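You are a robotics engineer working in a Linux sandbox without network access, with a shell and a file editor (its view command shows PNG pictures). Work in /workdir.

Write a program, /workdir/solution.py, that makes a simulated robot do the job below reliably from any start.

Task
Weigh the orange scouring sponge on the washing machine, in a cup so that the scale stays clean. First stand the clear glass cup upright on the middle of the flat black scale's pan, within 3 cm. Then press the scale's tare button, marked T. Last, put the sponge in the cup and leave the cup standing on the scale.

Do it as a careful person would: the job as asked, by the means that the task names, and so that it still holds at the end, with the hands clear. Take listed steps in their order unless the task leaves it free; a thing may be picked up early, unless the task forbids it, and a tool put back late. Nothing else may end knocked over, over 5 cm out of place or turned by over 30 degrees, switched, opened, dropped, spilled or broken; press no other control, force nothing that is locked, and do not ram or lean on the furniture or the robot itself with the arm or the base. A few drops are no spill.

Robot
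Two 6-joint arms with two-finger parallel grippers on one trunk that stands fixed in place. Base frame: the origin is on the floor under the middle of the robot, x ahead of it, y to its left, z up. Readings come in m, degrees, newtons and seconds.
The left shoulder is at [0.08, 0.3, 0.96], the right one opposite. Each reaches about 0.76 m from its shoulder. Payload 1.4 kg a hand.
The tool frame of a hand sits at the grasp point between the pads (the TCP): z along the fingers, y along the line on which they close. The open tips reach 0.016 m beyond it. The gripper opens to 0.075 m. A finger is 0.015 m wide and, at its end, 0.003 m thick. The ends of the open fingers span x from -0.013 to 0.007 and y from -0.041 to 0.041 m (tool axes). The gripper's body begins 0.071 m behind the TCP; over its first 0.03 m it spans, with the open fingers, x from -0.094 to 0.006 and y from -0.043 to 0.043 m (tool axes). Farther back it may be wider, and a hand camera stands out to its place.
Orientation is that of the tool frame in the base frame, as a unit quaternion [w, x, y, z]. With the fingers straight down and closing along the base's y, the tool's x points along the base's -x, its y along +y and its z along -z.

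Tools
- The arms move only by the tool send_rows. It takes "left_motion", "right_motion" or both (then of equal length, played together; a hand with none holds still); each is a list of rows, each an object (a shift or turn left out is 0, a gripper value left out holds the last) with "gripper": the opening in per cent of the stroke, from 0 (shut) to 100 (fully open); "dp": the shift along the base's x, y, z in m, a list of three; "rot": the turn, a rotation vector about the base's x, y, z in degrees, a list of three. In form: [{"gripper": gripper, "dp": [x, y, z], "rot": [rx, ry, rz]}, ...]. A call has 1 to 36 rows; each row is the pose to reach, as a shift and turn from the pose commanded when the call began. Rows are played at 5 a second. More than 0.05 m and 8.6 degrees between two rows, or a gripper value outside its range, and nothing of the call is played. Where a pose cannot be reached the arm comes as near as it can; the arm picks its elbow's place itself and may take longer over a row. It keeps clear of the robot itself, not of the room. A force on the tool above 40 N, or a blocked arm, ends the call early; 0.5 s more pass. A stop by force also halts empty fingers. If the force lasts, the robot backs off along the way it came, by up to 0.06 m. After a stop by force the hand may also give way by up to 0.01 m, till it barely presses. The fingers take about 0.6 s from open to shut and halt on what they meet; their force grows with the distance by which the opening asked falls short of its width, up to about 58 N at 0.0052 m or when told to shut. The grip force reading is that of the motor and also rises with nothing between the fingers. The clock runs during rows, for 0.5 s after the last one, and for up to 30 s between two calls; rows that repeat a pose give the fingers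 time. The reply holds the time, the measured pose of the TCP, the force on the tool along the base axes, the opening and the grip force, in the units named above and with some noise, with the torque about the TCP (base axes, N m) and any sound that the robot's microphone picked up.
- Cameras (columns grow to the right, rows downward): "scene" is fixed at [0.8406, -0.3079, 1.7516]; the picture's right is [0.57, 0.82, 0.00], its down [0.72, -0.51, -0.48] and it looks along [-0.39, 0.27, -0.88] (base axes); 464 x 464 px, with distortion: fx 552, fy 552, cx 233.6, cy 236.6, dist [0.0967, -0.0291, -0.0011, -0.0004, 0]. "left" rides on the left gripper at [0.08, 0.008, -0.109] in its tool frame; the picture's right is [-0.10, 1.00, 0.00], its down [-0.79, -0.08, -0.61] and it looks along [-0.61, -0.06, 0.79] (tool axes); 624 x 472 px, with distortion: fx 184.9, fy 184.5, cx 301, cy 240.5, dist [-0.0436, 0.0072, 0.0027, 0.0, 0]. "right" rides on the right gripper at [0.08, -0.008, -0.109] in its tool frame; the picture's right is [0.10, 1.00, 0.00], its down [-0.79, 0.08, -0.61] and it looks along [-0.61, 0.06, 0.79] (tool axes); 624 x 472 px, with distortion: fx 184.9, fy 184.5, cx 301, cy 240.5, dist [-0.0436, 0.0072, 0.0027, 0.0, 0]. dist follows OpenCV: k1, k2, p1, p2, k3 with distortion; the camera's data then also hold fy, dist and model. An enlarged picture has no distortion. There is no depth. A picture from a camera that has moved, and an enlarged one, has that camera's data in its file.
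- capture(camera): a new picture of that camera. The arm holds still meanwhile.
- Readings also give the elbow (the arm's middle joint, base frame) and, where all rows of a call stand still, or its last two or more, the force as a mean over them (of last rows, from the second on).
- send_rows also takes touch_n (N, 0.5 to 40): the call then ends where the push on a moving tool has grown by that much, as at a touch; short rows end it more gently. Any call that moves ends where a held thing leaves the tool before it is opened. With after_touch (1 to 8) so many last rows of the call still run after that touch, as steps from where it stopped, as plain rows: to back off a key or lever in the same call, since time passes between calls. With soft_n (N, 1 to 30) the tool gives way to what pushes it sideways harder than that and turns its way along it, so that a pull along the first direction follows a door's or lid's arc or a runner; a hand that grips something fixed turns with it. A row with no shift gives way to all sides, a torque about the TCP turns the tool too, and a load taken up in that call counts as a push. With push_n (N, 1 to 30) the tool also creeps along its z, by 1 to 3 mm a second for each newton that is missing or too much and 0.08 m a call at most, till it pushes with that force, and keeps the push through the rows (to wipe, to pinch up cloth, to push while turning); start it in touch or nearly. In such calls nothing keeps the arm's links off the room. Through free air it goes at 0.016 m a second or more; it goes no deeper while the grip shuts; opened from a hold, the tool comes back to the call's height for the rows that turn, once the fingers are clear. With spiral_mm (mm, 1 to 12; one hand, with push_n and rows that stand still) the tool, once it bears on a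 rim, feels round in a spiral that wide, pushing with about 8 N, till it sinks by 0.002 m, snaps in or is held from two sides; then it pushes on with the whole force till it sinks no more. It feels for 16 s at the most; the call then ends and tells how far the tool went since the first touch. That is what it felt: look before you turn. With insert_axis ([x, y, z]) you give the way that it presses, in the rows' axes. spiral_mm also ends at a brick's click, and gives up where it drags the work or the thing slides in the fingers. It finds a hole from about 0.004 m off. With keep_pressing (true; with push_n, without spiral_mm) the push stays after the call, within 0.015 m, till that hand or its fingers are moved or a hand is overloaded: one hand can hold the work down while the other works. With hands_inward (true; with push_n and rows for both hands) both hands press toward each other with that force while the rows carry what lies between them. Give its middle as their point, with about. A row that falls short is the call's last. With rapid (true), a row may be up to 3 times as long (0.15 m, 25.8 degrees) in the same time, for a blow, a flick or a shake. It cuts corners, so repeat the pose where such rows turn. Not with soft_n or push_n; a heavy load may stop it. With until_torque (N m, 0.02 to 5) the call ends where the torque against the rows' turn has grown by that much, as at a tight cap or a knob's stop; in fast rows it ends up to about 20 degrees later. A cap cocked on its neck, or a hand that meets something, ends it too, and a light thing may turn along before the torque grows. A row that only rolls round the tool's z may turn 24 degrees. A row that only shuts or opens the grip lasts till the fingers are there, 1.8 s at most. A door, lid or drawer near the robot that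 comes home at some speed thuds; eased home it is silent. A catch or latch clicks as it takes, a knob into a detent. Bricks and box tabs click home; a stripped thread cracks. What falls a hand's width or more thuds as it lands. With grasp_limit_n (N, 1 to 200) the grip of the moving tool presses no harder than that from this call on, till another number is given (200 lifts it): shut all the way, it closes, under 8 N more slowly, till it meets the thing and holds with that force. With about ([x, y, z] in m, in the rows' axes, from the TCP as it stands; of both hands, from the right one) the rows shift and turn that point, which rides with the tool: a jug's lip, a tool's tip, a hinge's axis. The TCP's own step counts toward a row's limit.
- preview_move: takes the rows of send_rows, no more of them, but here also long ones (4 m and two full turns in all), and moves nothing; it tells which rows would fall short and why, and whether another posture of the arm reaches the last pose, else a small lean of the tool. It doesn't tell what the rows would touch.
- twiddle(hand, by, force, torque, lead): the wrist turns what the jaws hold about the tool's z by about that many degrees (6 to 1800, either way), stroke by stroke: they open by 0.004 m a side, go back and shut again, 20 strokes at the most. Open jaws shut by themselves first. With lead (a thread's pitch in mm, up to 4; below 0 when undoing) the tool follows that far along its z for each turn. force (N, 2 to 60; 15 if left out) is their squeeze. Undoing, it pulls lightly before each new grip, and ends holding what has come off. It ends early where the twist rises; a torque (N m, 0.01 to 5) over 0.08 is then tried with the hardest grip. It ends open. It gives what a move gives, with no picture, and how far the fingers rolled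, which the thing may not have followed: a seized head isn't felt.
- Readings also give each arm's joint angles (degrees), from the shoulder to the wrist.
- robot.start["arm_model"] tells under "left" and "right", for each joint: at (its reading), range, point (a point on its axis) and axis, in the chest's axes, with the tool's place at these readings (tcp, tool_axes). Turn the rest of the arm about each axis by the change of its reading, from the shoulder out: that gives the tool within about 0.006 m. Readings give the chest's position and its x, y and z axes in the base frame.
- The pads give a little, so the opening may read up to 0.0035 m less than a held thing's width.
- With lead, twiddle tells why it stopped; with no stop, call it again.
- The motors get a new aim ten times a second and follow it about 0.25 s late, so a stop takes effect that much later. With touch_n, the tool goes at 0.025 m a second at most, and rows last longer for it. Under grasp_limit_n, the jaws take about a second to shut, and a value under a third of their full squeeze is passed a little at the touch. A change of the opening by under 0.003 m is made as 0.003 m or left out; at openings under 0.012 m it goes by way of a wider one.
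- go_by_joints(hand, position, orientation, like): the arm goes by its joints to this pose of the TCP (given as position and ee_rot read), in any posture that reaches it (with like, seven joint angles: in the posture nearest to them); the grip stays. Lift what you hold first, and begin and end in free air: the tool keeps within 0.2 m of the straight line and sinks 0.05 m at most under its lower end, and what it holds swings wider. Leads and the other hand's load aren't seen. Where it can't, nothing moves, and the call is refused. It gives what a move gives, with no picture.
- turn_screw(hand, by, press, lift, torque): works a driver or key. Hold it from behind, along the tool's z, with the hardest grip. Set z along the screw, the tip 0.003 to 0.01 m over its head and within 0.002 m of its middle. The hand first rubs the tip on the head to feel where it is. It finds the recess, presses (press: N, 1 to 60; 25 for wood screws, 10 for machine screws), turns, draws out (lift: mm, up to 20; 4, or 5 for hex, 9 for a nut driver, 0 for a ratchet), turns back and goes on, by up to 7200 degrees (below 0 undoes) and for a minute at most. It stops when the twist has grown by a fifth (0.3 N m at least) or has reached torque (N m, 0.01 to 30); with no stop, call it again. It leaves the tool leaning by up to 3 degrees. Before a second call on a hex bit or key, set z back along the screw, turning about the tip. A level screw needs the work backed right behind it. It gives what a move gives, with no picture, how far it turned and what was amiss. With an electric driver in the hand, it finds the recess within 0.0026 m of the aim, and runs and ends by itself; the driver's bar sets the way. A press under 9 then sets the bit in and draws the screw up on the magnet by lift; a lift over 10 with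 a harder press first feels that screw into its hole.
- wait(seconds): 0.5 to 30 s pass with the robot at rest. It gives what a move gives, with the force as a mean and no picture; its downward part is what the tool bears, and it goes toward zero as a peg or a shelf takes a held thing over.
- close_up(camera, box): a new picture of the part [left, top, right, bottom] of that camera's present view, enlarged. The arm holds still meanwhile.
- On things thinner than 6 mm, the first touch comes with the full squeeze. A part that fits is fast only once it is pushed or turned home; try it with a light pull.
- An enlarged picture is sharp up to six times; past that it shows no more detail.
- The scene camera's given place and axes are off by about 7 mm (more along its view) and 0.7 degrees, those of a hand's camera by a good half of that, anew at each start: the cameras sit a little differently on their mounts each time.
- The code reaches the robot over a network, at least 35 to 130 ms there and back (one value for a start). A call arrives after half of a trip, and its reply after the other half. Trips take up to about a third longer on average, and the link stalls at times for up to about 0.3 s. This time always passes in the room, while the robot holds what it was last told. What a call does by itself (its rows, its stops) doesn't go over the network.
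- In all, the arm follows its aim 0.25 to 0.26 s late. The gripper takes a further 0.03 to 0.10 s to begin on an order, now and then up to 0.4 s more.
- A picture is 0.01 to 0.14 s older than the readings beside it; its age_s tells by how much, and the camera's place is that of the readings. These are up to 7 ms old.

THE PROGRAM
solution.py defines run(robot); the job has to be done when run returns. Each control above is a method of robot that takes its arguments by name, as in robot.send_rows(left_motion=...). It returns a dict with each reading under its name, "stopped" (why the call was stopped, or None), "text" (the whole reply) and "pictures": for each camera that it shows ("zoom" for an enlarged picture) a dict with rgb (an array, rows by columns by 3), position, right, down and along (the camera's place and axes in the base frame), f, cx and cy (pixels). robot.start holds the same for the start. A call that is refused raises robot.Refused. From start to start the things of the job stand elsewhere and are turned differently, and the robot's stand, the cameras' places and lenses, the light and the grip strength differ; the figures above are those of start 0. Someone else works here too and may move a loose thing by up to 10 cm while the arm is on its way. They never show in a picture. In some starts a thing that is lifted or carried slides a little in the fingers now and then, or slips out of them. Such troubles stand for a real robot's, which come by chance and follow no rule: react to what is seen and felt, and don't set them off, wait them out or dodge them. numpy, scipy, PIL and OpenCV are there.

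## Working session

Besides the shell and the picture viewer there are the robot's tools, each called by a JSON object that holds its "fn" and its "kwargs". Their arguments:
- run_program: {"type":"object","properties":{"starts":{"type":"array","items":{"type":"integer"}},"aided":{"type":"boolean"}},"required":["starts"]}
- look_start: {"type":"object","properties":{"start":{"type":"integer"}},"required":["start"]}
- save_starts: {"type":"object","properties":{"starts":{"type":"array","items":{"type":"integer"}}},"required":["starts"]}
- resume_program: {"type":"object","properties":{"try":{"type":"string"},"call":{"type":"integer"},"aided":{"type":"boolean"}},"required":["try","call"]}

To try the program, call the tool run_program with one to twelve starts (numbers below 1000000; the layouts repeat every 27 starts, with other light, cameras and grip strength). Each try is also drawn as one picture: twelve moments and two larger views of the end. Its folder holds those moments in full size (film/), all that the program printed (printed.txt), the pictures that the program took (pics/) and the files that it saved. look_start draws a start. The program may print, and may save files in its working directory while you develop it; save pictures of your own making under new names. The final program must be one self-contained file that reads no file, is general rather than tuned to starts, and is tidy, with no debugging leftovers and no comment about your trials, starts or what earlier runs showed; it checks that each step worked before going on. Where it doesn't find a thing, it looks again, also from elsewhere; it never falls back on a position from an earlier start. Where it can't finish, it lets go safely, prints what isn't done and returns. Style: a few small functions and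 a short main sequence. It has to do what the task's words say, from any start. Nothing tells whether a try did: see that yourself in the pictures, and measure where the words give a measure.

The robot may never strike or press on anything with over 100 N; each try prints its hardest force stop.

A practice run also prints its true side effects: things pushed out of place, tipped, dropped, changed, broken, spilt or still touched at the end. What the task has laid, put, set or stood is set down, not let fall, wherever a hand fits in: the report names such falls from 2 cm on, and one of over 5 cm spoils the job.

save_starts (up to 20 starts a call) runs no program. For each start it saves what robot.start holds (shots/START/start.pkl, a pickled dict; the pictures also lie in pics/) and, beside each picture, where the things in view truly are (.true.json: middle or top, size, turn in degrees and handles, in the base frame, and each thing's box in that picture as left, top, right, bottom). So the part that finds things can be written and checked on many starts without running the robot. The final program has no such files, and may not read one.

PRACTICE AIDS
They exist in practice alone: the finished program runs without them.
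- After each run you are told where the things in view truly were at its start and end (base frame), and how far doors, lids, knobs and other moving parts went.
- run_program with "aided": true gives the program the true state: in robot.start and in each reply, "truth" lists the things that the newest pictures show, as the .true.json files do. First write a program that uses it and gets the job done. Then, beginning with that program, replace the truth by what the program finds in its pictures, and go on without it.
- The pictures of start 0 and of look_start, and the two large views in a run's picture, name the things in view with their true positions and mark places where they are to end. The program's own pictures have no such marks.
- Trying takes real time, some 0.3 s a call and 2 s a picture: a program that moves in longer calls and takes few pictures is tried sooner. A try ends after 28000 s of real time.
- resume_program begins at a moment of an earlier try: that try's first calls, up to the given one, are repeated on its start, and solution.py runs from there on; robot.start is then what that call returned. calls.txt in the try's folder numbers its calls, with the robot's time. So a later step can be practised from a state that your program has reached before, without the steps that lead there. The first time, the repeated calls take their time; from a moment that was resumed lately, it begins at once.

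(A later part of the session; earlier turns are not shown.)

{"fn": "run_program", "kwargs": {"starts": [300,301,302,303,304,305,306,307,308,309,310,311]}}

```text
start 300: the program ran to its end; ended at 139 s after 90 calls; force stops 0; side effects: none; picture: runs/055_start300/film.png
truly, at the start (base frame, m): tumbler middle [0.59, 0.507, 0.896], turned 142.0 degrees; kitchen scale pan top [0.528, 0.32, 0.868], turned -90.0 degrees; kitchen scale tare button middle [0.424, 0.265, 0.869], slid to -0.0 (shut 0.0, open 0.002); scouring sponge middle [0.534, 0.173, 0.884]; tumbler top [0.59, 0.507, 0.862], turned 142.0 degrees; washing machine programme dial middle [0.349, 0.305, 0.768], turned to 0.0 degrees (shut 0.0, open 300.0); kitchen scale middle [0.51, 0.32, 0.859], turned -90.0 degrees; detergent drawer middle [0.407, 0.503, 0.767], slid to -0.0 (shut 0.0, open 0.13); soap basket middle [0.535, 0.172, 0.88], turned -78.0 degrees; washing machine start button middle [0.353, 0.055, 0.776], slid to -0.0 (shut 0.0, open 0.004); hand soap bottle middle [0.58, 0.072, 0.922], turned -90.0 degrees; hand soap pump middle [0.58, 0.054, 1.025], slid to -0.0 (shut 0.0, open 0.013); washing powder box middle [0.667, 0.078, 0.956], turned -90.0 degrees; washing machine door middle [0.346, 0.304, 0.455], turned to -0.0 degrees (shut 0.0, open 92.0)
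truly, at the end (base frame, m): tumbler middle [0.533, 0.321, 0.914], turned 121.0 degrees; kitchen scale pan top [0.528, 0.32, 0.868], turned -90.0 degrees; kitchen scale tare button middle [0.424, 0.265, 0.869], slid to -0.0 (shut 0.0, open 0.002); scouring sponge middle [0.533, 0.321, 0.921]; tumbler top [0.533, 0.321, 0.88], turned 121.0 degrees; washing machine programme dial middle [0.349, 0.305, 0.768], turned to 0.0 degrees (shut 0.0, open 300.0); kitchen scale middle [0.51, 0.32, 0.859], turned -90.0 degrees; soap basket middle [0.535, 0.172, 0.88], turned -78.0 degrees; washing machine start button middle [0.353, 0.055, 0.776], slid to -0.0 (shut 0.0, open 0.004); detergent drawer middle [0.407, 0.503, 0.767], slid to -0.0 (shut 0.0, open 0.13); hand soap pump middle [0.58, 0.054, 1.025], slid to -0.0 (shut 0.0, open 0.013); hand soap bottle middle [0.58, 0.072, 0.922], turned -90.0 degrees
truly, parts that move: kitchen scale tare button slides from 0 (shut) to 2 (open) mm: -0 at the start, -0 to 2 on the way, -0 at the end; washing machine programme dial turns from 0 (shut) to 300 (open) degrees: 0 at the start, 0 to 0 on the way, 0 at the end; detergent drawer slides from 0 (shut) to 130 (open) mm: -0 at the start, -0 to -0 on the way, -0 at the end; washing machine start button slides from 0 (shut) to 4 (open) mm: -0 at the start, -0 to -0 on the way, -0 at the end; hand soap pump slides from 0 (shut) to 13 (open) mm: -0 at the start, -0 to -0 on the way, -0 at the end; washing machine door turns from 0 (shut) to 92 (open) degrees: -0 at the start, -0 to -0 on the way, -0 at the end
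Done: the sponge is in the glass on the tared scale.

start 301: the program ran to its end; ended at 149 s after 100 calls; force stops 0; side effects: none; picture: runs/055_start301/film.png
truly, at the start (base frame, m): tumbler middle [0.46, 0.552, 0.896], turned -173.0 degrees; kitchen scale pan top [0.528, 0.32, 0.868], turned -90.0 degrees; kitchen scale tare button middle [0.424, 0.265, 0.869], slid to -0.0 (shut 0.0, open 0.002); scouring sponge middle [0.534, 0.173, 0.884]; tumbler top [0.46, 0.552, 0.862], turned -173.0 degrees; washing machine programme dial middle [0.349, 0.305, 0.768], turned to 0.0 degrees (shut 0.0, open 300.0); kitchen scale middle [0.51, 0.32, 0.859], turned -90.0 degrees; detergent drawer middle [0.407, 0.503, 0.767], slid to -0.0 (shut 0.0, open 0.13); soap basket middle [0.535, 0.172, 0.88], turned -78.0 degrees; washing machine start button middle [0.353, 0.055, 0.776], slid to -0.0 (shut 0.0, open 0.004); hand soap bottle middle [0.58, 0.072, 0.922], turned -90.0 degrees; hand soap pump middle [0.58, 0.054, 1.025], slid to -0.0 (shut 0.0, open 0.013); washing powder box middle [0.667, 0.078, 0.956], turned -90.0 degrees; washing machine door middle [0.346, 0.304, 0.455], turned to -0.0 degrees (shut 0.0, open 92.0)
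truly, at the end (base frame, m): tumbler middle [0.527, 0.318, 0.914], turned 159.0 degrees; kitchen scale pan top [0.528, 0.32, 0.868], turned -90.0 degrees; kitchen scale tare button middle [0.424, 0.265, 0.869], slid to -0.0 (shut 0.0, open 0.002); scouring sponge middle [0.527, 0.317, 0.924]; tumbler top [0.527, 0.318, 0.88], turned 159.0 degrees; washing machine programme dial middle [0.349, 0.305, 0.768], turned to 0.0 degrees (shut 0.0, open 300.0); kitchen scale middle [0.51, 0.32, 0.859], turned -90.0 degrees; soap basket middle [0.535, 0.172, 0.88], turned -78.0 degrees; washing machine start button middle [0.353, 0.055, 0.776], slid to -0.0 (shut 0.0, open 0.004); detergent drawer middle [0.407, 0.503, 0.767], slid to -0.0 (shut 0.0, open 0.13); hand soap pump middle [0.58, 0.054, 1.025], slid to -0.0 (shut 0.0, open 0.013); hand soap bottle middle [0.58, 0.072, 0.922], turned -90.0 degrees
truly, parts that move: kitchen scale tare button slides from 0 (shut) to 2 (open) mm: -0 at the start, -0 to 2 on the way, -0 at the end; washing machine programme dial turns from 0 (shut) to 300 (open) degrees: 0 at the start, 0 to 0 on the way, 0 at the end; detergent drawer slides from 0 (shut) to 130 (open) mm: -0 at the start, -0 to -0 on the way, -0 at the end; washing machine start button slides from 0 (shut) to 4 (open) mm: -0 at the start, -0 to -0 on the way, -0 at the end; hand soap pump slides from 0 (shut) to 13 (open) mm: -0 at the start, -0 to -0 on the way, -0 at the end; washing machine door turns from 0 (shut) to 92 (open) degrees: -0 at the start, -0 to -0 on the way, -0 at the end
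Done: the sponge is in the glass on the tared scale.

start 302: the program ran to its end; ended at 195 s after 123 calls; force stops 0; side effects: none; picture: runs/055_start302/film.png
truly, at the start (base frame, m): tumbler middle [0.686, 0.04, 0.896], turned 69.0 degrees; kitchen scale pan top [0.6, -0.147, 0.868], turned -135.0 degrees; kitchen scale tare button middle [0.487, -0.112, 0.869], slid to -0.0 (shut 0.0, open 0.002); scouring sponge middle [0.5, -0.255, 0.884]; tumbler top [0.686, 0.04, 0.862], turned 69.0 degrees; washing machine start button middle [0.288, -0.211, 0.776], slid to -0.0 (shut 0.0, open 0.004); hand soap bottle middle [0.461, -0.359, 0.922], turned -135.0 degrees; soap basket middle [0.5, -0.257, 0.88], turned -123.0 degrees; hand soap pump middle [0.448, -0.372, 1.025], slid to -0.0 (shut 0.0, open 0.013); washing powder box middle [0.527, -0.416, 0.956], turned -135.0 degrees; kitchen scale middle [0.587, -0.134, 0.859], turned -135.0 degrees; washing machine programme dial middle [0.463, -0.031, 0.768], turned to 0.0 degrees (shut 0.0, open 300.0); rag box middle [0.693, -0.46, 0.951], turned -135.0 degrees; detergent drawer middle [0.644, 0.068, 0.767], slid to -0.0 (shut 0.0, open 0.13)
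truly, at the end (base frame, m): tumbler middle [0.6, -0.147, 0.914], turned 54.0 degrees; kitchen scale pan top [0.6, -0.147, 0.868], turned -135.0 degrees; kitchen scale tare button middle [0.487, -0.112, 0.869], slid to -0.0 (shut 0.0, open 0.002); scouring sponge middle [0.6, -0.146, 0.923]; tumbler top [0.6, -0.147, 0.88], turned 54.0 degrees; hand soap pump middle [0.448, -0.372, 1.025], slid to -0.0 (shut 0.0, open 0.013); hand soap bottle middle [0.461, -0.359, 0.922], turned -135.0 degrees; washing machine start button middle [0.288, -0.211, 0.776], slid to -0.0 (shut 0.0, open 0.004); soap basket middle [0.5, -0.257, 0.88], turned -123.0 degrees; washing powder box middle [0.527, -0.416, 0.956], turned -135.0 degrees; kitchen scale middle [0.587, -0.134, 0.859], turned -135.0 degrees; washing machine programme dial middle [0.463, -0.031, 0.768], turned to 0.0 degrees (shut 0.0, open 300.0)
truly, parts that move: kitchen scale tare button slides from 0 (shut) to 2 (open) mm: -0 at the start, -0 to 2 on the way, -0 at the end; washing machine start button slides from 0 (shut) to 4 (open) mm: -0 at the start, -0 to -0 on the way, -0 at the end; hand soap pump slides from 0 (shut) to 13 (open) mm: -0 at the start, -0 to -0 on the way, -0 at the end; washing machine programme dial turns from 0 (shut) to 300 (open) degrees: 0 at the start, 0 to 0 on the way, 0 at the end; detergent drawer slides from 0 (shut) to 130 (open) mm: -0 at the start, -0 to -0 on the way, -0 at the end; washing machine door turns from 0 (shut) to 92 (open) degrees: -0 at the start, -0 to -0 on the way, -0 at the end
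Done: the sponge is in the glass on the tared scale.

start 303: the program ran to its end; ended at 212 s after 147 calls; force stops 0; side effects: none; picture: runs/055_start303/film.png
truly, at the start (base frame, m): tumbler middle [0.442, 0.492, 0.896], turned -66.0 degrees; kitchen scale pan top [0.528, 0.27, 0.868], turned -90.0 degrees; kitchen scale tare button middle [0.424, 0.215, 0.869], slid to -0.0 (shut 0.0, open 0.002); scouring sponge middle [0.534, 0.123, 0.884]; tumbler top [0.442, 0.492, 0.862], turned -66.0 degrees; washing machine programme dial middle [0.349, 0.255, 0.768], turned to 0.0 degrees (shut 0.0, open 300.0); kitchen scale middle [0.51, 0.27, 0.859], turned -90.0 degrees; detergent drawer middle [0.407, 0.453, 0.767], slid to -0.0 (shut 0.0, open 0.13); soap basket middle [0.535, 0.122, 0.88], turned -78.0 degrees; washing machine start button middle [0.353, 0.005, 0.776], slid to -0.0 (shut 0.0, open 0.004); hand soap bottle middle [0.58, 0.022, 0.922], turned -90.0 degrees; hand soap pump middle [0.58, 0.004, 1.025], slid to -0.0 (shut 0.0, open 0.013); washing powder box middle [0.667, 0.028, 0.956], turned -90.0 degrees; washing machine door middle [0.346, 0.254, 0.455], turned to -0.0 degrees (shut 0.0, open 92.0)
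truly, at the end (base frame, m): tumbler middle [0.529, 0.269, 0.914], turned -64.0 degrees; kitchen scale pan top [0.528, 0.27, 0.868], turned -90.0 degrees; kitchen scale tare button middle [0.424, 0.215, 0.869], slid to -0.0 (shut 0.0, open 0.002); scouring sponge middle [0.529, 0.269, 0.921]; tumbler top [0.529, 0.269, 0.88], turned -64.0 degrees; washing machine programme dial middle [0.349, 0.255, 0.768], turned to 0.0 degrees (shut 0.0, open 300.0); kitchen scale middle [0.51, 0.27, 0.859], turned -90.0 degrees; detergent drawer middle [0.407, 0.453, 0.767], slid to -0.0 (shut 0.0, open 0.13); soap basket middle [0.535, 0.122, 0.88], turned -78.0 degrees; washing machine start button middle [0.353, 0.005, 0.776], slid to -0.0 (shut 0.0, open 0.004); hand soap bottle middle [0.58, 0.022, 0.922], turned -90.0 degrees; hand soap pump middle [0.58, 0.004, 1.025], slid to -0.0 (shut 0.0, open 0.013)
truly, parts that move: kitchen scale tare button slides from 0 (shut) to 2 (open) mm: -0 at the start, -0 to 2 on the way, -0 at the end; washing machine programme dial turns from 0 (shut) to 300 (open) degrees: 0 at the start, 0 to 0 on the way, 0 at the end; detergent drawer slides from 0 (shut) to 130 (open) mm: -0 at the start, -0 to -0 on the way, -0 at the end; washing machine start button slides from 0 (shut) to 4 (open) mm: -0 at the start, -0 to -0 on the way, -0 at the end; hand soap pump slides from 0 (shut) to 13 (open) mm: -0 at the start, -0 to -0 on the way, -0 at the end; washing machine door turns from 0 (shut) to 92 (open) degrees: -0 at the start, -0 to -0 on the way, -0 at the end
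Done: the sponge is in the glass on the tared scale.

start 304: the program ran to its end; ended at 146 s after 93 calls; force stops 0; side effects: none; picture: runs/055_start304/film.png
truly, at the start (base frame, m): tumbler middle [0.522, 0.509, 0.896], turned -66.0 degrees; kitchen scale pan top [0.528, 0.32, 0.868], turned -90.0 degrees; kitchen scale tare button middle [0.424, 0.265, 0.869], slid to -0.0 (shut 0.0, open 0.002); scouring sponge middle [0.534, 0.173, 0.884]; tumbler top [0.522, 0.509, 0.862], turned -66.0 degrees; washing machine programme dial middle [0.349, 0.305, 0.768], turned to 0.0 degrees (shut 0.0, open 300.0); kitchen scale middle [0.51, 0.32, 0.859], turned -90.0 degrees; detergent drawer middle [0.407, 0.503, 0.767], slid to -0.0 (shut 0.0, open 0.13); soap basket middle [0.535, 0.172, 0.88], turned -78.0 degrees; washing machine start button middle [0.353, 0.055, 0.776], slid to -0.0 (shut 0.0, open 0.004); hand soap bottle middle [0.58, 0.072, 0.922], turned -90.0 degrees; hand soap pump middle [0.58, 0.054, 1.025], slid to -0.0 (shut 0.0, open 0.013); washing powder box middle [0.667, 0.078, 0.956], turned -90.0 degrees; washing machine door middle [0.346, 0.304, 0.455], turned to -0.0 degrees (shut 0.0, open 92.0)
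truly, at the end (base frame, m): tumbler middle [0.53, 0.317, 0.914], turned -91.0 degrees; kitchen scale pan top [0.528, 0.32, 0.868], turned -90.0 degrees; kitchen scale tare button middle [0.424, 0.265, 0.869], slid to -0.0 (shut 0.0, open 0.002); scouring sponge middle [0.53, 0.317, 0.925]; tumbler top [0.53, 0.317, 0.88], turned -91.0 degrees; washing machine programme dial middle [0.349, 0.305, 0.768], turned to 0.0 degrees (shut 0.0, open 300.0); kitchen scale middle [0.51, 0.32, 0.859], turned -90.0 degrees; detergent drawer middle [0.407, 0.503, 0.767], slid to -0.0 (shut 0.0, open 0.13); soap basket middle [0.535, 0.172, 0.88], turned -78.0 degrees; washing machine start button middle [0.353, 0.055, 0.776], slid to -0.0 (shut 0.0, open 0.004); hand soap bottle middle [0.58, 0.072, 0.922], turned -90.0 degrees; hand soap pump middle [0.58, 0.054, 1.025], slid to -0.0 (shut 0.0, open 0.013)
truly, parts that move: kitchen scale tare button slides from 0 (shut) to 2 (open) mm: -0 at the start, -0 to 2 on the way, -0 at the end; washing machine programme dial turns from 0 (shut) to 300 (open) degrees: 0 at the start, 0 to 0 on the way, 0 at the end; detergent drawer slides from 0 (shut) to 130 (open) mm: -0 at the start, -0 to -0 on the way, -0 at the end; washing machine start button slides from 0 (shut) to 4 (open) mm: -0 at the start, -0 to -0 on the way, -0 at the end; hand soap pump slides from 0 (shut) to 13 (open) mm: -0 at the start, -0 to -0 on the way, -0 at the end; washing machine door turns from 0 (shut) to 92 (open) degrees: -0 at the start, -0 to -0 on the way, -0 at the end
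Done: the sponge is in the glass on the tared scale.

start 305: the program ran to its end; ended at 152 s after 96 calls; force stops 0; side effects: none; picture: runs/055_start305/film.png
truly, at the start (base frame, m): tumbler middle [0.532, 0.481, 0.896], turned 93.0 degrees; kitchen scale pan top [0.528, 0.32, 0.868], turned -90.0 degrees; kitchen scale tare button middle [0.424, 0.265, 0.869], slid to -0.0 (shut 0.0, open 0.002); scouring sponge middle [0.534, 0.173, 0.884]; tumbler top [0.532, 0.481, 0.862], turned 93.0 degrees; washing machine programme dial middle [0.349, 0.305, 0.768], turned to 0.0 degrees (shut 0.0, open 300.0); kitchen scale middle [0.51, 0.32, 0.859], turned -90.0 degrees; detergent drawer middle [0.407, 0.503, 0.767], slid to -0.0 (shut 0.0, open 0.13); soap basket middle [0.535, 0.172, 0.88], turned -78.0 degrees; washing machine start button middle [0.353, 0.055, 0.776], slid to -0.0 (shut 0.0, open 0.004); hand soap bottle middle [0.58, 0.072, 0.922], turned -90.0 degrees; hand soap pump middle [0.58, 0.054, 1.025], slid to -0.0 (shut 0.0, open 0.013); washing powder box middle [0.667, 0.078, 0.956], turned -90.0 degrees; washing machine door middle [0.346, 0.304, 0.455], turned to -0.0 degrees (shut 0.0, open 92.0)
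truly, at the end (base frame, m): tumbler middle [0.531, 0.318, 0.914], turned 71.0 degrees; kitchen scale pan top [0.528, 0.32, 0.868], turned -90.0 degrees; kitchen scale tare button middle [0.424, 0.265, 0.869], slid to -0.0 (shut 0.0, open 0.002); scouring sponge middle [0.531, 0.318, 0.924]; tumbler top [0.531, 0.318, 0.88], turned 71.0 degrees; washing machine programme dial middle [0.349, 0.305, 0.768], turned to 0.0 degrees (shut 0.0, open 300.0); kitchen scale middle [0.51, 0.32, 0.859], turned -90.0 degrees; soap basket middle [0.535, 0.172, 0.88], turned -78.0 degrees; washing machine start button middle [0.353, 0.055, 0.776], slid to -0.0 (shut 0.0, open 0.004); hand soap pump middle [0.58, 0.054, 1.025], slid to -0.0 (shut 0.0, open 0.013); hand soap bottle middle [0.58, 0.072, 0.922], turned -90.0 degrees; washing powder box middle [0.667, 0.078, 0.956], turned -90.0 degrees
truly, parts that move: kitchen scale tare button slides from 0 (shut) to 2 (open) mm: -0 at the start, -0 to 2 on the way, -0 at the end; washing machine programme dial turns from 0 (shut) to 300 (open) degrees: 0 at the start, 0 to 0 on the way, 0 at the end; detergent drawer slides from 0 (shut) to 130 (open) mm: -0 at the start, -0 to -0 on the way, -0 at the end; washing machine start button slides from 0 (shut) to 4 (open) mm: -0 at the start, -0 to -0 on the way, -0 at the end; hand soap pump slides from 0 (shut) to 13 (open) mm: -0 at the start, -0 to -0 on the way, -0 at the end; washing machine door turns from 0 (shut) to 92 (open) degrees: -0 at the start, -0 to -0 on the way, -0 at the end
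Done: the sponge is in the glass on the tared scale.

start 306: the program ran to its end; ended at 214 s after 141 calls; force stops 0; side effects: none; picture: runs/055_start306/film.png
truly, at the start (base frame, m): tumbler middle [0.701, 0.006, 0.896], turned -50.0 degrees; kitchen scale pan top [0.6, -0.147, 0.868], turned -135.0 degrees; kitchen scale tare button middle [0.487, -0.112, 0.869], slid to -0.0 (shut 0.0, open 0.002); scouring sponge middle [0.5, -0.255, 0.884]; tumbler top [0.701, 0.006, 0.862], turned -50.0 degrees; washing machine start button middle [0.288, -0.211, 0.776], slid to -0.0 (shut 0.0, open 0.004); hand soap bottle middle [0.461, -0.359, 0.922], turned -135.0 degrees; soap basket middle [0.5, -0.257, 0.88], turned -123.0 degrees; hand soap pump middle [0.448, -0.372, 1.025], slid to -0.0 (shut 0.0, open 0.013); washing powder box middle [0.527, -0.416, 0.956], turned -135.0 degrees; kitchen scale middle [0.587, -0.134, 0.859], turned -135.0 degrees; washing machine programme dial middle [0.463, -0.031, 0.768], turned to 0.0 degrees (shut 0.0, open 300.0); rag box middle [0.693, -0.46, 0.951], turned -135.0 degrees; detergent drawer middle [0.644, 0.068, 0.767], slid to -0.0 (shut 0.0, open 0.13)
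truly, at the end (base frame, m): tumbler middle [0.608, -0.159, 0.914], turned -174.0 degrees; kitchen scale pan top [0.6, -0.147, 0.868], turned -135.0 degrees; kitchen scale tare button middle [0.487, -0.112, 0.869], slid to -0.0 (shut 0.0, open 0.002); scouring sponge middle [0.608, -0.158, 0.919]; tumbler top [0.608, -0.159, 0.88], turned -174.0 degrees; hand soap pump middle [0.448, -0.372, 1.025], slid to -0.0 (shut 0.0, open 0.013); hand soap bottle middle [0.461, -0.359, 0.922], turned -135.0 degrees; washing machine start button middle [0.288, -0.211, 0.776], slid to -0.0 (shut 0.0, open 0.004); soap basket middle [0.5, -0.257, 0.88], turned -123.0 degrees; washing powder box middle [0.527, -0.416, 0.956], turned -135.0 degrees; kitchen scale middle [0.587, -0.134, 0.859], turned -135.0 degrees; washing machine programme dial middle [0.463, -0.031, 0.768], turned to 0.0 degrees (shut 0.0, open 300.0)
truly, parts that move: kitchen scale tare button slides from 0 (shut) to 2 (open) mm: -0 at the start, -0 to 2 on the way, -0 at the end; washing machine start button slides from 0 (shut) to 4 (open) mm: -0 at the start, -0 to -0 on the way, -0 at the end; hand soap pump slides from 0 (shut) to 13 (open) mm: -0 at the start, -0 to -0 on the way, -0 at the end; washing machine programme dial turns from 0 (shut) to 300 (open) degrees: 0 at the start, 0 to 0 on the way, 0 at the end; detergent drawer slides from 0 (shut) to 130 (open) mm: -0 at the start, -0 to -0 on the way, -0 at the end; washing machine door turns from 0 (shut) to 92 (open) degrees: -0 at the start, -0 to -0 on the way, -0 at the end
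Done: the sponge is in the glass on the tared scale.

start 307: the program ran to its end; ended at 401 s after 282 calls; force stops 0; side effects: none; picture: runs/055_start307/film.png
truly, at the start (base frame, m): tumbler middle [0.584, 0.273, 0.896], turned 127.0 degrees; kitchen scale pan top [0.528, 0.12, 0.868], turned -90.0 degrees; kitchen scale tare button middle [0.424, 0.065, 0.869], slid to -0.0 (shut 0.0, open 0.002); scouring sponge middle [0.534, -0.027, 0.884]; tumbler top [0.584, 0.273, 0.862], turned 127.0 degrees; detergent drawer middle [0.407, 0.303, 0.767], slid to -0.0 (shut 0.0, open 0.13); washing machine start button middle [0.353, -0.145, 0.776], slid to -0.0 (shut 0.0, open 0.004); washing machine programme dial middle [0.349, 0.105, 0.768], turned to 0.0 degrees (shut 0.0, open 300.0); hand soap bottle middle [0.58, -0.128, 0.922], turned -90.0 degrees; kitchen scale middle [0.51, 0.12, 0.859], turned -90.0 degrees; hand soap pump middle [0.58, -0.146, 1.025], slid to -0.0 (shut 0.0, open 0.013); soap basket middle [0.535, -0.028, 0.88], turned -78.0 degrees; washing powder box middle [0.667, -0.122, 0.956], turned -90.0 degrees
truly, at the end (base frame, m): tumbler middle [0.583, 0.284, 0.896], turned 124.0 degrees; kitchen scale pan top [0.528, 0.12, 0.868], turned -90.0 degrees; kitchen scale tare button middle [0.424, 0.064, 0.869], slid to -0.0 (shut 0.0, open 0.002); scouring sponge middle [0.534, -0.027, 0.884]; tumbler top [0.583, 0.284, 0.862], turned 124.0 degrees; detergent drawer middle [0.407, 0.303, 0.767], slid to -0.0 (shut 0.0, open 0.13); washing machine programme dial middle [0.349, 0.105, 0.768], turned to 0.0 degrees (shut 0.0, open 300.0); kitchen scale middle [0.51, 0.119, 0.859], turned -90.0 degrees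; washing machine start button middle [0.353, -0.145, 0.776], slid to -0.0 (shut 0.0, open 0.004); hand soap pump middle [0.58, -0.146, 1.025], slid to -0.0 (shut 0.0, open 0.013); hand soap bottle middle [0.58, -0.128, 0.922], turned -90.0 degrees; soap basket middle [0.535, -0.028, 0.88], turned -78.0 degrees
truly, parts that move: kitchen scale tare button slides from 0 (shut) to 2 (open) mm: -0 at the start, -0 to -0 on the way, -0 at the end; detergent drawer slides from 0 (shut) to 130 (open) mm: -0 at the start, -0 to -0 on the way, -0 at the end; washing machine start button slides from 0 (shut) to 4 (open) mm: -0 at the start, -0 to -0 on the way, -0 at the end; washing machine programme dial turns from 0 (shut) to 300 (open) degrees: 0 at the start, 0 to 0 on the way, 0 at the end; hand soap pump slides from 0 (shut) to 13 (open) mm: -0 at the start, -0 to -0 on the way, -0 at the end
Not done: stand the glass on the scale, press tare, put the sponge in the glass (the glass is out of reach).

start 308: the program ran to its end; ended at 140 s after 92 calls; force stops 0; side effects: none; picture: runs/055_start308/film.png
truly, at the start (base frame, m): tumbler middle [0.513, 0.536, 0.896], turned -173.0 degrees; kitchen scale pan top [0.528, 0.32, 0.868], turned -90.0 degrees; kitchen scale tare button middle [0.424, 0.265, 0.869], slid to -0.0 (shut 0.0, open 0.002); scouring sponge middle [0.534, 0.173, 0.884]; tumbler top [0.513, 0.536, 0.862], turned -173.0 degrees; washing machine programme dial middle [0.349, 0.305, 0.768], turned to 0.0 degrees (shut 0.0, open 300.0); kitchen scale middle [0.51, 0.32, 0.859], turned -90.0 degrees; detergent drawer middle [0.407, 0.503, 0.767], slid to -0.0 (shut 0.0, open 0.13); soap basket middle [0.535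, 0.172, 0.88], turned -78.0 degrees; washing machine start button middle [0.353, 0.055, 0.776], slid to -0.0 (shut 0.0, open 0.004); hand soap bottle middle [0.58, 0.072, 0.922], turned -90.0 degrees; hand soap pump middle [0.58, 0.054, 1.025], slid to -0.0 (shut 0.0, open 0.013); washing powder box middle [0.667, 0.078, 0.956], turned -90.0 degrees; washing machine door middle [0.346, 0.304, 0.455], turned to -0.0 degrees (shut 0.0, open 92.0)
truly, at the end (base frame, m): tumbler middle [0.529, 0.318, 0.914], turned 160.0 degrees; kitchen scale pan top [0.528, 0.32, 0.868], turned -90.0 degrees; kitchen scale tare button middle [0.424, 0.265, 0.869], slid to -0.0 (shut 0.0, open 0.002); scouring sponge middle [0.529, 0.316, 0.927]; tumbler top [0.529, 0.318, 0.88], turned 160.0 degrees; washing machine programme dial middle [0.349, 0.305, 0.768], turned to 0.0 degrees (shut 0.0, open 300.0); kitchen scale middle [0.51, 0.32, 0.859], turned -90.0 degrees; soap basket middle [0.535, 0.172, 0.88], turned -78.0 degrees; washing machine start button middle [0.353, 0.055, 0.776], slid to -0.0 (shut 0.0, open 0.004); detergent drawer middle [0.407, 0.503, 0.767], slid to -0.0 (shut 0.0, open 0.13); hand soap pump middle [0.58, 0.054, 1.025], slid to -0.0 (shut 0.0, open 0.013); hand soap bottle middle [0.58, 0.072, 0.922], turned -90.0 degrees
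truly, parts that move: kitchen scale tare button slides from 0 (shut) to 2 (open) mm: -0 at the start, -0 to 2 on the way, -0 at the end; washing machine programme dial turns from 0 (shut) to 300 (open) degrees: 0 at the start, 0 to 0 on the way, 0 at the end; detergent drawer slides from 0 (shut) to 130 (open) mm: -0 at the start, -0 to -0 on the way, -0 at the end; washing machine start button slides from 0 (shut) to 4 (open) mm: -0 at the start, -0 to -0 on the way, -0 at the end; hand soap pump slides from 0 (shut) to 13 (open) mm: -0 at the start, -0 to -0 on the way, -0 at the end; washing machine door turns from 0 (shut) to 92 (open) degrees: -0 at the start, -0 to -0 on the way, -0 at the end
Done: the sponge is in the glass on the tared scale.

start 309: the program ran to its end; ended at 139 s after 90 calls; force stops 0; side effects: none; picture: runs/055_start309/film.png
truly, at the start (base frame, m): tumbler middle [0.6, 0.469, 0.896], turned -13.0 degrees; kitchen scale pan top [0.528, 0.32, 0.868], turned -90.0 degrees; kitchen scale tare button middle [0.424, 0.265, 0.869], slid to -0.0 (shut 0.0, open 0.002); scouring sponge middle [0.534, 0.173, 0.884]; tumbler top [0.6, 0.469, 0.862], turned -13.0 degrees; washing machine programme dial middle [0.349, 0.305, 0.768], turned to 0.0 degrees (shut 0.0, open 300.0); kitchen scale middle [0.51, 0.32, 0.859], turned -90.0 degrees; detergent drawer middle [0.407, 0.503, 0.767], slid to -0.0 (shut 0.0, open 0.13); soap basket middle [0.535, 0.172, 0.88], turned -78.0 degrees; washing machine start button middle [0.353, 0.055, 0.776], slid to -0.0 (shut 0.0, open 0.004); hand soap bottle middle [0.58, 0.072, 0.922], turned -90.0 degrees; hand soap pump middle [0.58, 0.054, 1.025], slid to -0.0 (shut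 0.0, open 0.013); washing powder box middle [0.667, 0.078, 0.956], turned -90.0 degrees; washing machine door middle [0.346, 0.304, 0.455], turned to -0.0 degrees (shut 0.0, open 92.0)
truly, at the end (base frame, m): tumbler middle [0.533, 0.32, 0.914], turned -30.0 degrees; kitchen scale pan top [0.528, 0.32, 0.868], turned -90.0 degrees; kitchen scale tare button middle [0.424, 0.265, 0.869], slid to -0.0 (shut 0.0, open 0.002); scouring sponge middle [0.533, 0.32, 0.926]; tumbler top [0.533, 0.32, 0.88], turned -30.0 degrees; washing machine programme dial middle [0.349, 0.305, 0.768], turned to 0.0 degrees (shut 0.0, open 300.0); kitchen scale middle [0.51, 0.32, 0.859], turned -90.0 degrees; soap basket middle [0.535, 0.172, 0.88], turned -78.0 degrees; washing machine start button middle [0.353, 0.055, 0.776], slid to -0.0 (shut 0.0, open 0.004); detergent drawer middle [0.407, 0.503, 0.767], slid to -0.0 (shut 0.0, open 0.13); hand soap pump middle [0.58, 0.054, 1.025], slid to -0.0 (shut 0.0, open 0.013); hand soap bottle middle [0.58, 0.072, 0.922], turned -90.0 degrees
truly, parts that move: kitchen scale tare button slides from 0 (shut) to 2 (open) mm: -0 at the start, -0 to 2 on the way, -0 at the end; washing machine programme dial turns from 0 (shut) to 300 (open) degrees: 0 at the start, 0 to 0 on the way, 0 at the end; detergent drawer slides from 0 (shut) to 130 (open) mm: -0 at the start, -0 to -0 on the way, -0 at the end; washing machine start button slides from 0 (shut) to 4 (open) mm: -0 at the start, -0 to -0 on the way, -0 at the end; hand soap pump slides from 0 (shut) to 13 (open) mm: -0 at the start, -0 to -0 on the way, -0 at the end; washing machine door turns from 0 (shut) to 92 (open) degrees: -0 at the start, -0 to -0 on the way, -0 at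 the end
Done: the sponge is in the glass on the tared scale.

start 310: the program ran to its end; ended at 146 s after 92 calls; force stops 0; side effects: none; picture: runs/055_start310/film.png
truly, at the start (base frame, m): tumbler middle [0.499, 0.45, 0.896], turned -105.0 degrees; kitchen scale pan top [0.528, 0.27, 0.868], turned -90.0 degrees; kitchen scale tare button middle [0.424, 0.215, 0.869], slid to -0.0 (shut 0.0, open 0.002); scouring sponge middle [0.534, 0.123, 0.884]; tumbler top [0.499, 0.45, 0.862], turned -105.0 degrees; kitchen scale middle [0.51, 0.27, 0.859], turned -90.0 degrees; washing machine programme dial middle [0.349, 0.255, 0.768], turned to 0.0 degrees (shut 0.0, open 300.0); detergent drawer middle [0.407, 0.453, 0.767], slid to -0.0 (shut 0.0, open 0.13); soap basket middle [0.535, 0.122, 0.88], turned -78.0 degrees; washing machine start button middle [0.353, 0.005, 0.776], slid to -0.0 (shut 0.0, open 0.004); hand soap bottle middle [0.58, 0.022, 0.922], turned -90.0 degrees; hand soap pump middle [0.58, 0.004, 1.025], slid to -0.0 (shut 0.0, open 0.013); washing powder box middle [0.667, 0.028, 0.956], turned -90.0 degrees; washing machine door middle [0.346, 0.254, 0.455], turned to -0.0 degrees (shut 0.0, open 92.0)
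truly, at the end (base frame, m): tumbler middle [0.527, 0.269, 0.914], turned -131.0 degrees; kitchen scale pan top [0.528, 0.27, 0.868], turned -90.0 degrees; kitchen scale tare button middle [0.424, 0.215, 0.869], slid to -0.0 (shut 0.0, open 0.002); scouring sponge middle [0.526, 0.268, 0.927]; tumbler top [0.527, 0.269, 0.88], turned -131.0 degrees; washing machine programme dial middle [0.349, 0.255, 0.768], turned to 0.0 degrees (shut 0.0, open 300.0); kitchen scale middle [0.51, 0.27, 0.859], turned -90.0 degrees; detergent drawer middle [0.407, 0.453, 0.767], slid to -0.0 (shut 0.0, open 0.13); soap basket middle [0.535, 0.122, 0.88], turned -78.0 degrees; washing machine start button middle [0.353, 0.005, 0.776], slid to -0.0 (shut 0.0, open 0.004); hand soap pump middle [0.58, 0.004, 1.025], slid to -0.0 (shut 0.0, open 0.013); hand soap bottle middle [0.58, 0.022, 0.922], turned -90.0 degrees
truly, parts that move: kitchen scale tare button slides from 0 (shut) to 2 (open) mm: -0 at the start, -0 to 2 on the way, -0 at the end; washing machine programme dial turns from 0 (shut) to 300 (open) degrees: 0 at the start, 0 to 0 on the way, 0 at the end; detergent drawer slides from 0 (shut) to 130 (open) mm: -0 at the start, -0 to -0 on the way, -0 at the end; washing machine start button slides from 0 (shut) to 4 (open) mm: -0 at the start, -0 to -0 on the way, -0 at the end; hand soap pump slides from 0 (shut) to 13 (open) mm: -0 at the start, -0 to -0 on the way, -0 at the end; washing machine door turns from 0 (shut) to 92 (open) degrees: -0 at the start, -0 to -0 on the way, -0 at the end
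Done: the sponge is in the glass on the tared scale.

start 311: the program ran to its end; ended at 163 s after 102 calls; force stops 0; side effects: none; picture: runs/055_start311/film.png
truly, at the start (base frame, m): tumbler middle [0.623, 0.391, 0.896], turned -64.0 degrees; kitchen scale pan top [0.678, 0.17, 0.868], turned -90.0 degrees; kitchen scale tare button middle [0.574, 0.115, 0.869], slid to -0.0 (shut 0.0, open 0.002); scouring sponge middle [0.684, 0.023, 0.884]; detergent drawer middle [0.557, 0.353, 0.767], slid to -0.0 (shut 0.0, open 0.13); washing machine programme dial middle [0.499, 0.155, 0.768], turned to 0.0 degrees (shut 0.0, open 300.0); washing machine start button middle [0.503, -0.095, 0.776], slid to -0.0 (shut 0.0, open 0.004); kitchen scale middle [0.66, 0.17, 0.859], turned -90.0 degrees; hand soap bottle middle [0.73, -0.078, 0.922], turned -90.0 degrees; soap basket middle [0.685, 0.022, 0.88], turned -78.0 degrees; hand soap pump middle [0.73, -0.096, 1.025], slid to -0.0 (shut 0.0, open 0.013)
truly, at the end (base frame, m): tumbler middle [0.681, 0.169, 0.914], turned -86.0 degrees; kitchen scale pan top [0.678, 0.17, 0.868], turned -90.0 degrees; kitchen scale tare button middle [0.574, 0.115, 0.869], slid to -0.0 (shut 0.0, open 0.002); scouring sponge middle [0.681, 0.168, 0.921]; tumbler top [0.681, 0.169, 0.88], turned -86.0 degrees; washing machine programme dial middle [0.499, 0.155, 0.768], turned to 0.0 degrees (shut 0.0, open 300.0); detergent drawer middle [0.557, 0.353, 0.767], slid to -0.0 (shut 0.0, open 0.13)
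truly, parts that move: kitchen scale tare button slides from 0 (shut) to 2 (open) mm: -0 at the start, -0 to 2 on the way, -0 at the end; detergent drawer slides from 0 (shut) to 130 (open) mm: -0 at the start, -0 to -0 on the way, -0 at the end; washing machine programme dial turns from 0 (shut) to 300 (open) degrees: 0 at the start, 0 to 0 on the way, 0 at the end; washing machine start button slides from 0 (shut) to 4 (open) mm: -0 at the start, -0 to -0 on the way, -0 at the end; hand soap pump slides from 0 (shut) to 13 (open) mm: -0 at the start, -0 to -0 on the way, -0 at the end; washing machine door turns from 0 (shut) to 92 (open) degrees: -0 at the start, -0 to -0 on the way, -0 at the end
Done: the sponge is in the glass on the tared scale.
```

View /workdir/runs/055_start307/film.png

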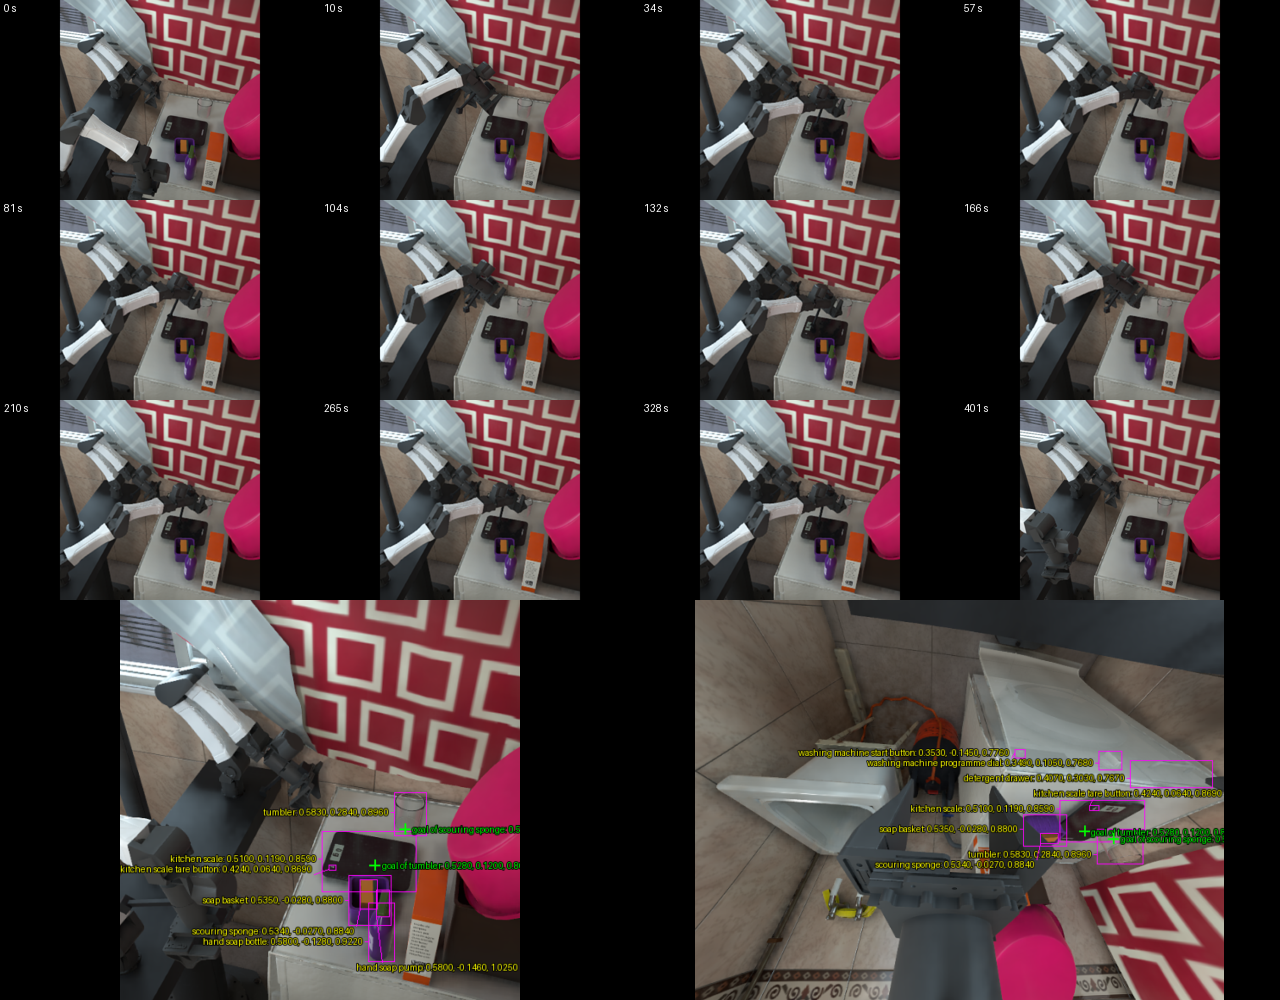

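```bash
cd /workdir; cat dev/e17.py; ls runs | grep -E '^0(29|31|39)'; cat runs/039_start10/printed.txt | cut -c1-200 | head -70
```

```text
def _run(robot):
    hand = Hand(robot, "left")
    def go(j1, j2, j3, slope):
        q = np.array([j1, j2, j3, slope - j2 - j3, 0, 0.0])
        hand.move(*hand.chain.pose(q), step=0.012)
        got = hand.angles(hand.p, hand.R)
        print(np.round(q[:4]), "miss", np.round(got - q, 1)[:4], "p", mm(hand.p), "elbow", hand.last["left_elbow"], (hand.stopped or "")[:40])
        return abs(got - q)[:3].max() < 3.5
    go(-3, -44, 155, 100)
    for j2 in range(-38, 25, 6):
        if not go(np.interp(j2, [-14, 10], [-3, -25]), j2, np.interp(j2, [-6, 24], [155, 125]), 100):
            break
    robot.capture(camera="scene")
029_start0
029_start1
029_start10
029_start15
029_start17
029_start19
029_start21
029_start25
029_start26
029_start4
031_start0
031_start10
031_start17
031_start26
039_start10
[ -3. -44. 155. -11.] miss [ 0.1  0.7 -0.3 -0.3] p 362,284,975 elbow [-0.1009, 0.3081, 1.1518] 
[ -3. -38. 155. -17.] miss [-0.   0.9  0.5 -0.4] p 370,284,962 elbow [-0.0792, 0.3079, 1.1708] 
[ -3. -32. 155. -23.] miss [ 0.7 -2.8  0.7 -0.1] p 378,287,971 elbow [-0.0699, 0.3048, 1.177] 
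[ -3. -26. 155. -29.] miss [ 1.2 -8.7  0.8  1.1] p 383,290,990 elbow [-0.0699, 0.3039, 1.1768] stopped in row 4 (left hand): the force 
```

```bash
cd /workdir && ls shots/10 shots/10/pics runs/039_start10 runs/039_start10/pics runs/055_start307/film && python3 - <<'E'
import pickle,json,numpy as np
from PIL import Image
s=pickle.load(open('shots/10/start.pkl','rb'))
print(s['left_joint angles'],s['left_elbow'],s['left_position'],s['left_ee_rot'])
m=s['arm_model']['left']
for k in m: print(k,np.round(m[k],3).tolist())
for n in (10,37):
    s=pickle.load(open(f'shots/{n}/start.pkl','rb'))
    p=s['pictures']['scene']; print({k:np.round(v,3).tolist() for k,v in p.items() if k not in('rgb','model')}, s['left_joint angles'])
ims=[Image.fromarray(pickle.load(open(f'shots/{n}/start.pkl','rb'))['pictures']['scene']['rgb']).resize((696,696)) for n in (10,14)]
W=Image.new('RGB',(1392,696)); [W.paste(im,(696*i,0)) for i,im in enumerate(ims)]; W.save('dev/m.png')
E
```

```text
runs/039_start10:
calls.txt
film
film.png
log.pkl
notes.txt
pics
printed.txt
solution.py
trace.txt

runs/039_start10/pics:
000_left.json
000_left.png
000_right.json
000_right.png
000_scene.json
000_scene.png
006_scene.json
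006_scene.png

runs/055_start307/film:
00_0s.png
01_10s.png
02_34s.png
03_57s.png
04_81s.png
05_104s.png
06_132s.png
07_166s.png
08_210s.png
09_265s.png
10_328s.png
11_401s.png

shots/10:
pics
start.pkl

shots/10/pics:
000_left.json
000_left.png
000_left.true.json
000_right.json
000_right.png
000_right.true.json
000_scene.json
000_scene.png
000_scene.true.json
[0.3, -43.8, 0.0, 170.2, -4.3, 90.0, 0.0] [-0.1031, 0.3011, 1.151] [0.3099, 0.2988, 0.8883] [0.483, 0.003, 0.875, -0.001]
at [0.28, -43.8, 0.0, 170.25, -4.29, 90.0, -0.05]
range [[-148.0, 173.0], [-88.0, 118.0], [0.0, 0.0], [2.0, 175.0], [-88.0, 88.0], [2.0, 178.0], [-118.0, 118.0]]
point [[0.06, 0.3, -0.041], [0.08, 0.3, 0.0], [0.08, 0.3, 0.0], [-0.103, 0.301, 0.19], [0.13, 0.3, 0.093], [0.214, 0.299, 0.087], [0.222, 0.299, 0.035]]
axis [[0.0, 0.0, -1.0], [0.005, 1.0, 0.0], [0.0, 0.0, 0.0], [0.005, 1.0, 0.0], [0.005, 1.0, 0.0], [0.532, -0.003, 0.847], [-0.847, 0.004, 0.532]]Traceback (most recent call last):
  File "<stdin>", line 6, in <module>
    return _wrapfunc(a, 'round', decimals=decimals, out=out)
    return _wrapit(obj, method, *args, **kwds)
    result = getattr(arr, method)(*args, **kwds)
numpy._core._exceptions._UFuncOutputCastingError: Cannot cast ufunc 'multiply' output from dtype('float64') to dtype('bool') with casting rule 'same_kind'
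```

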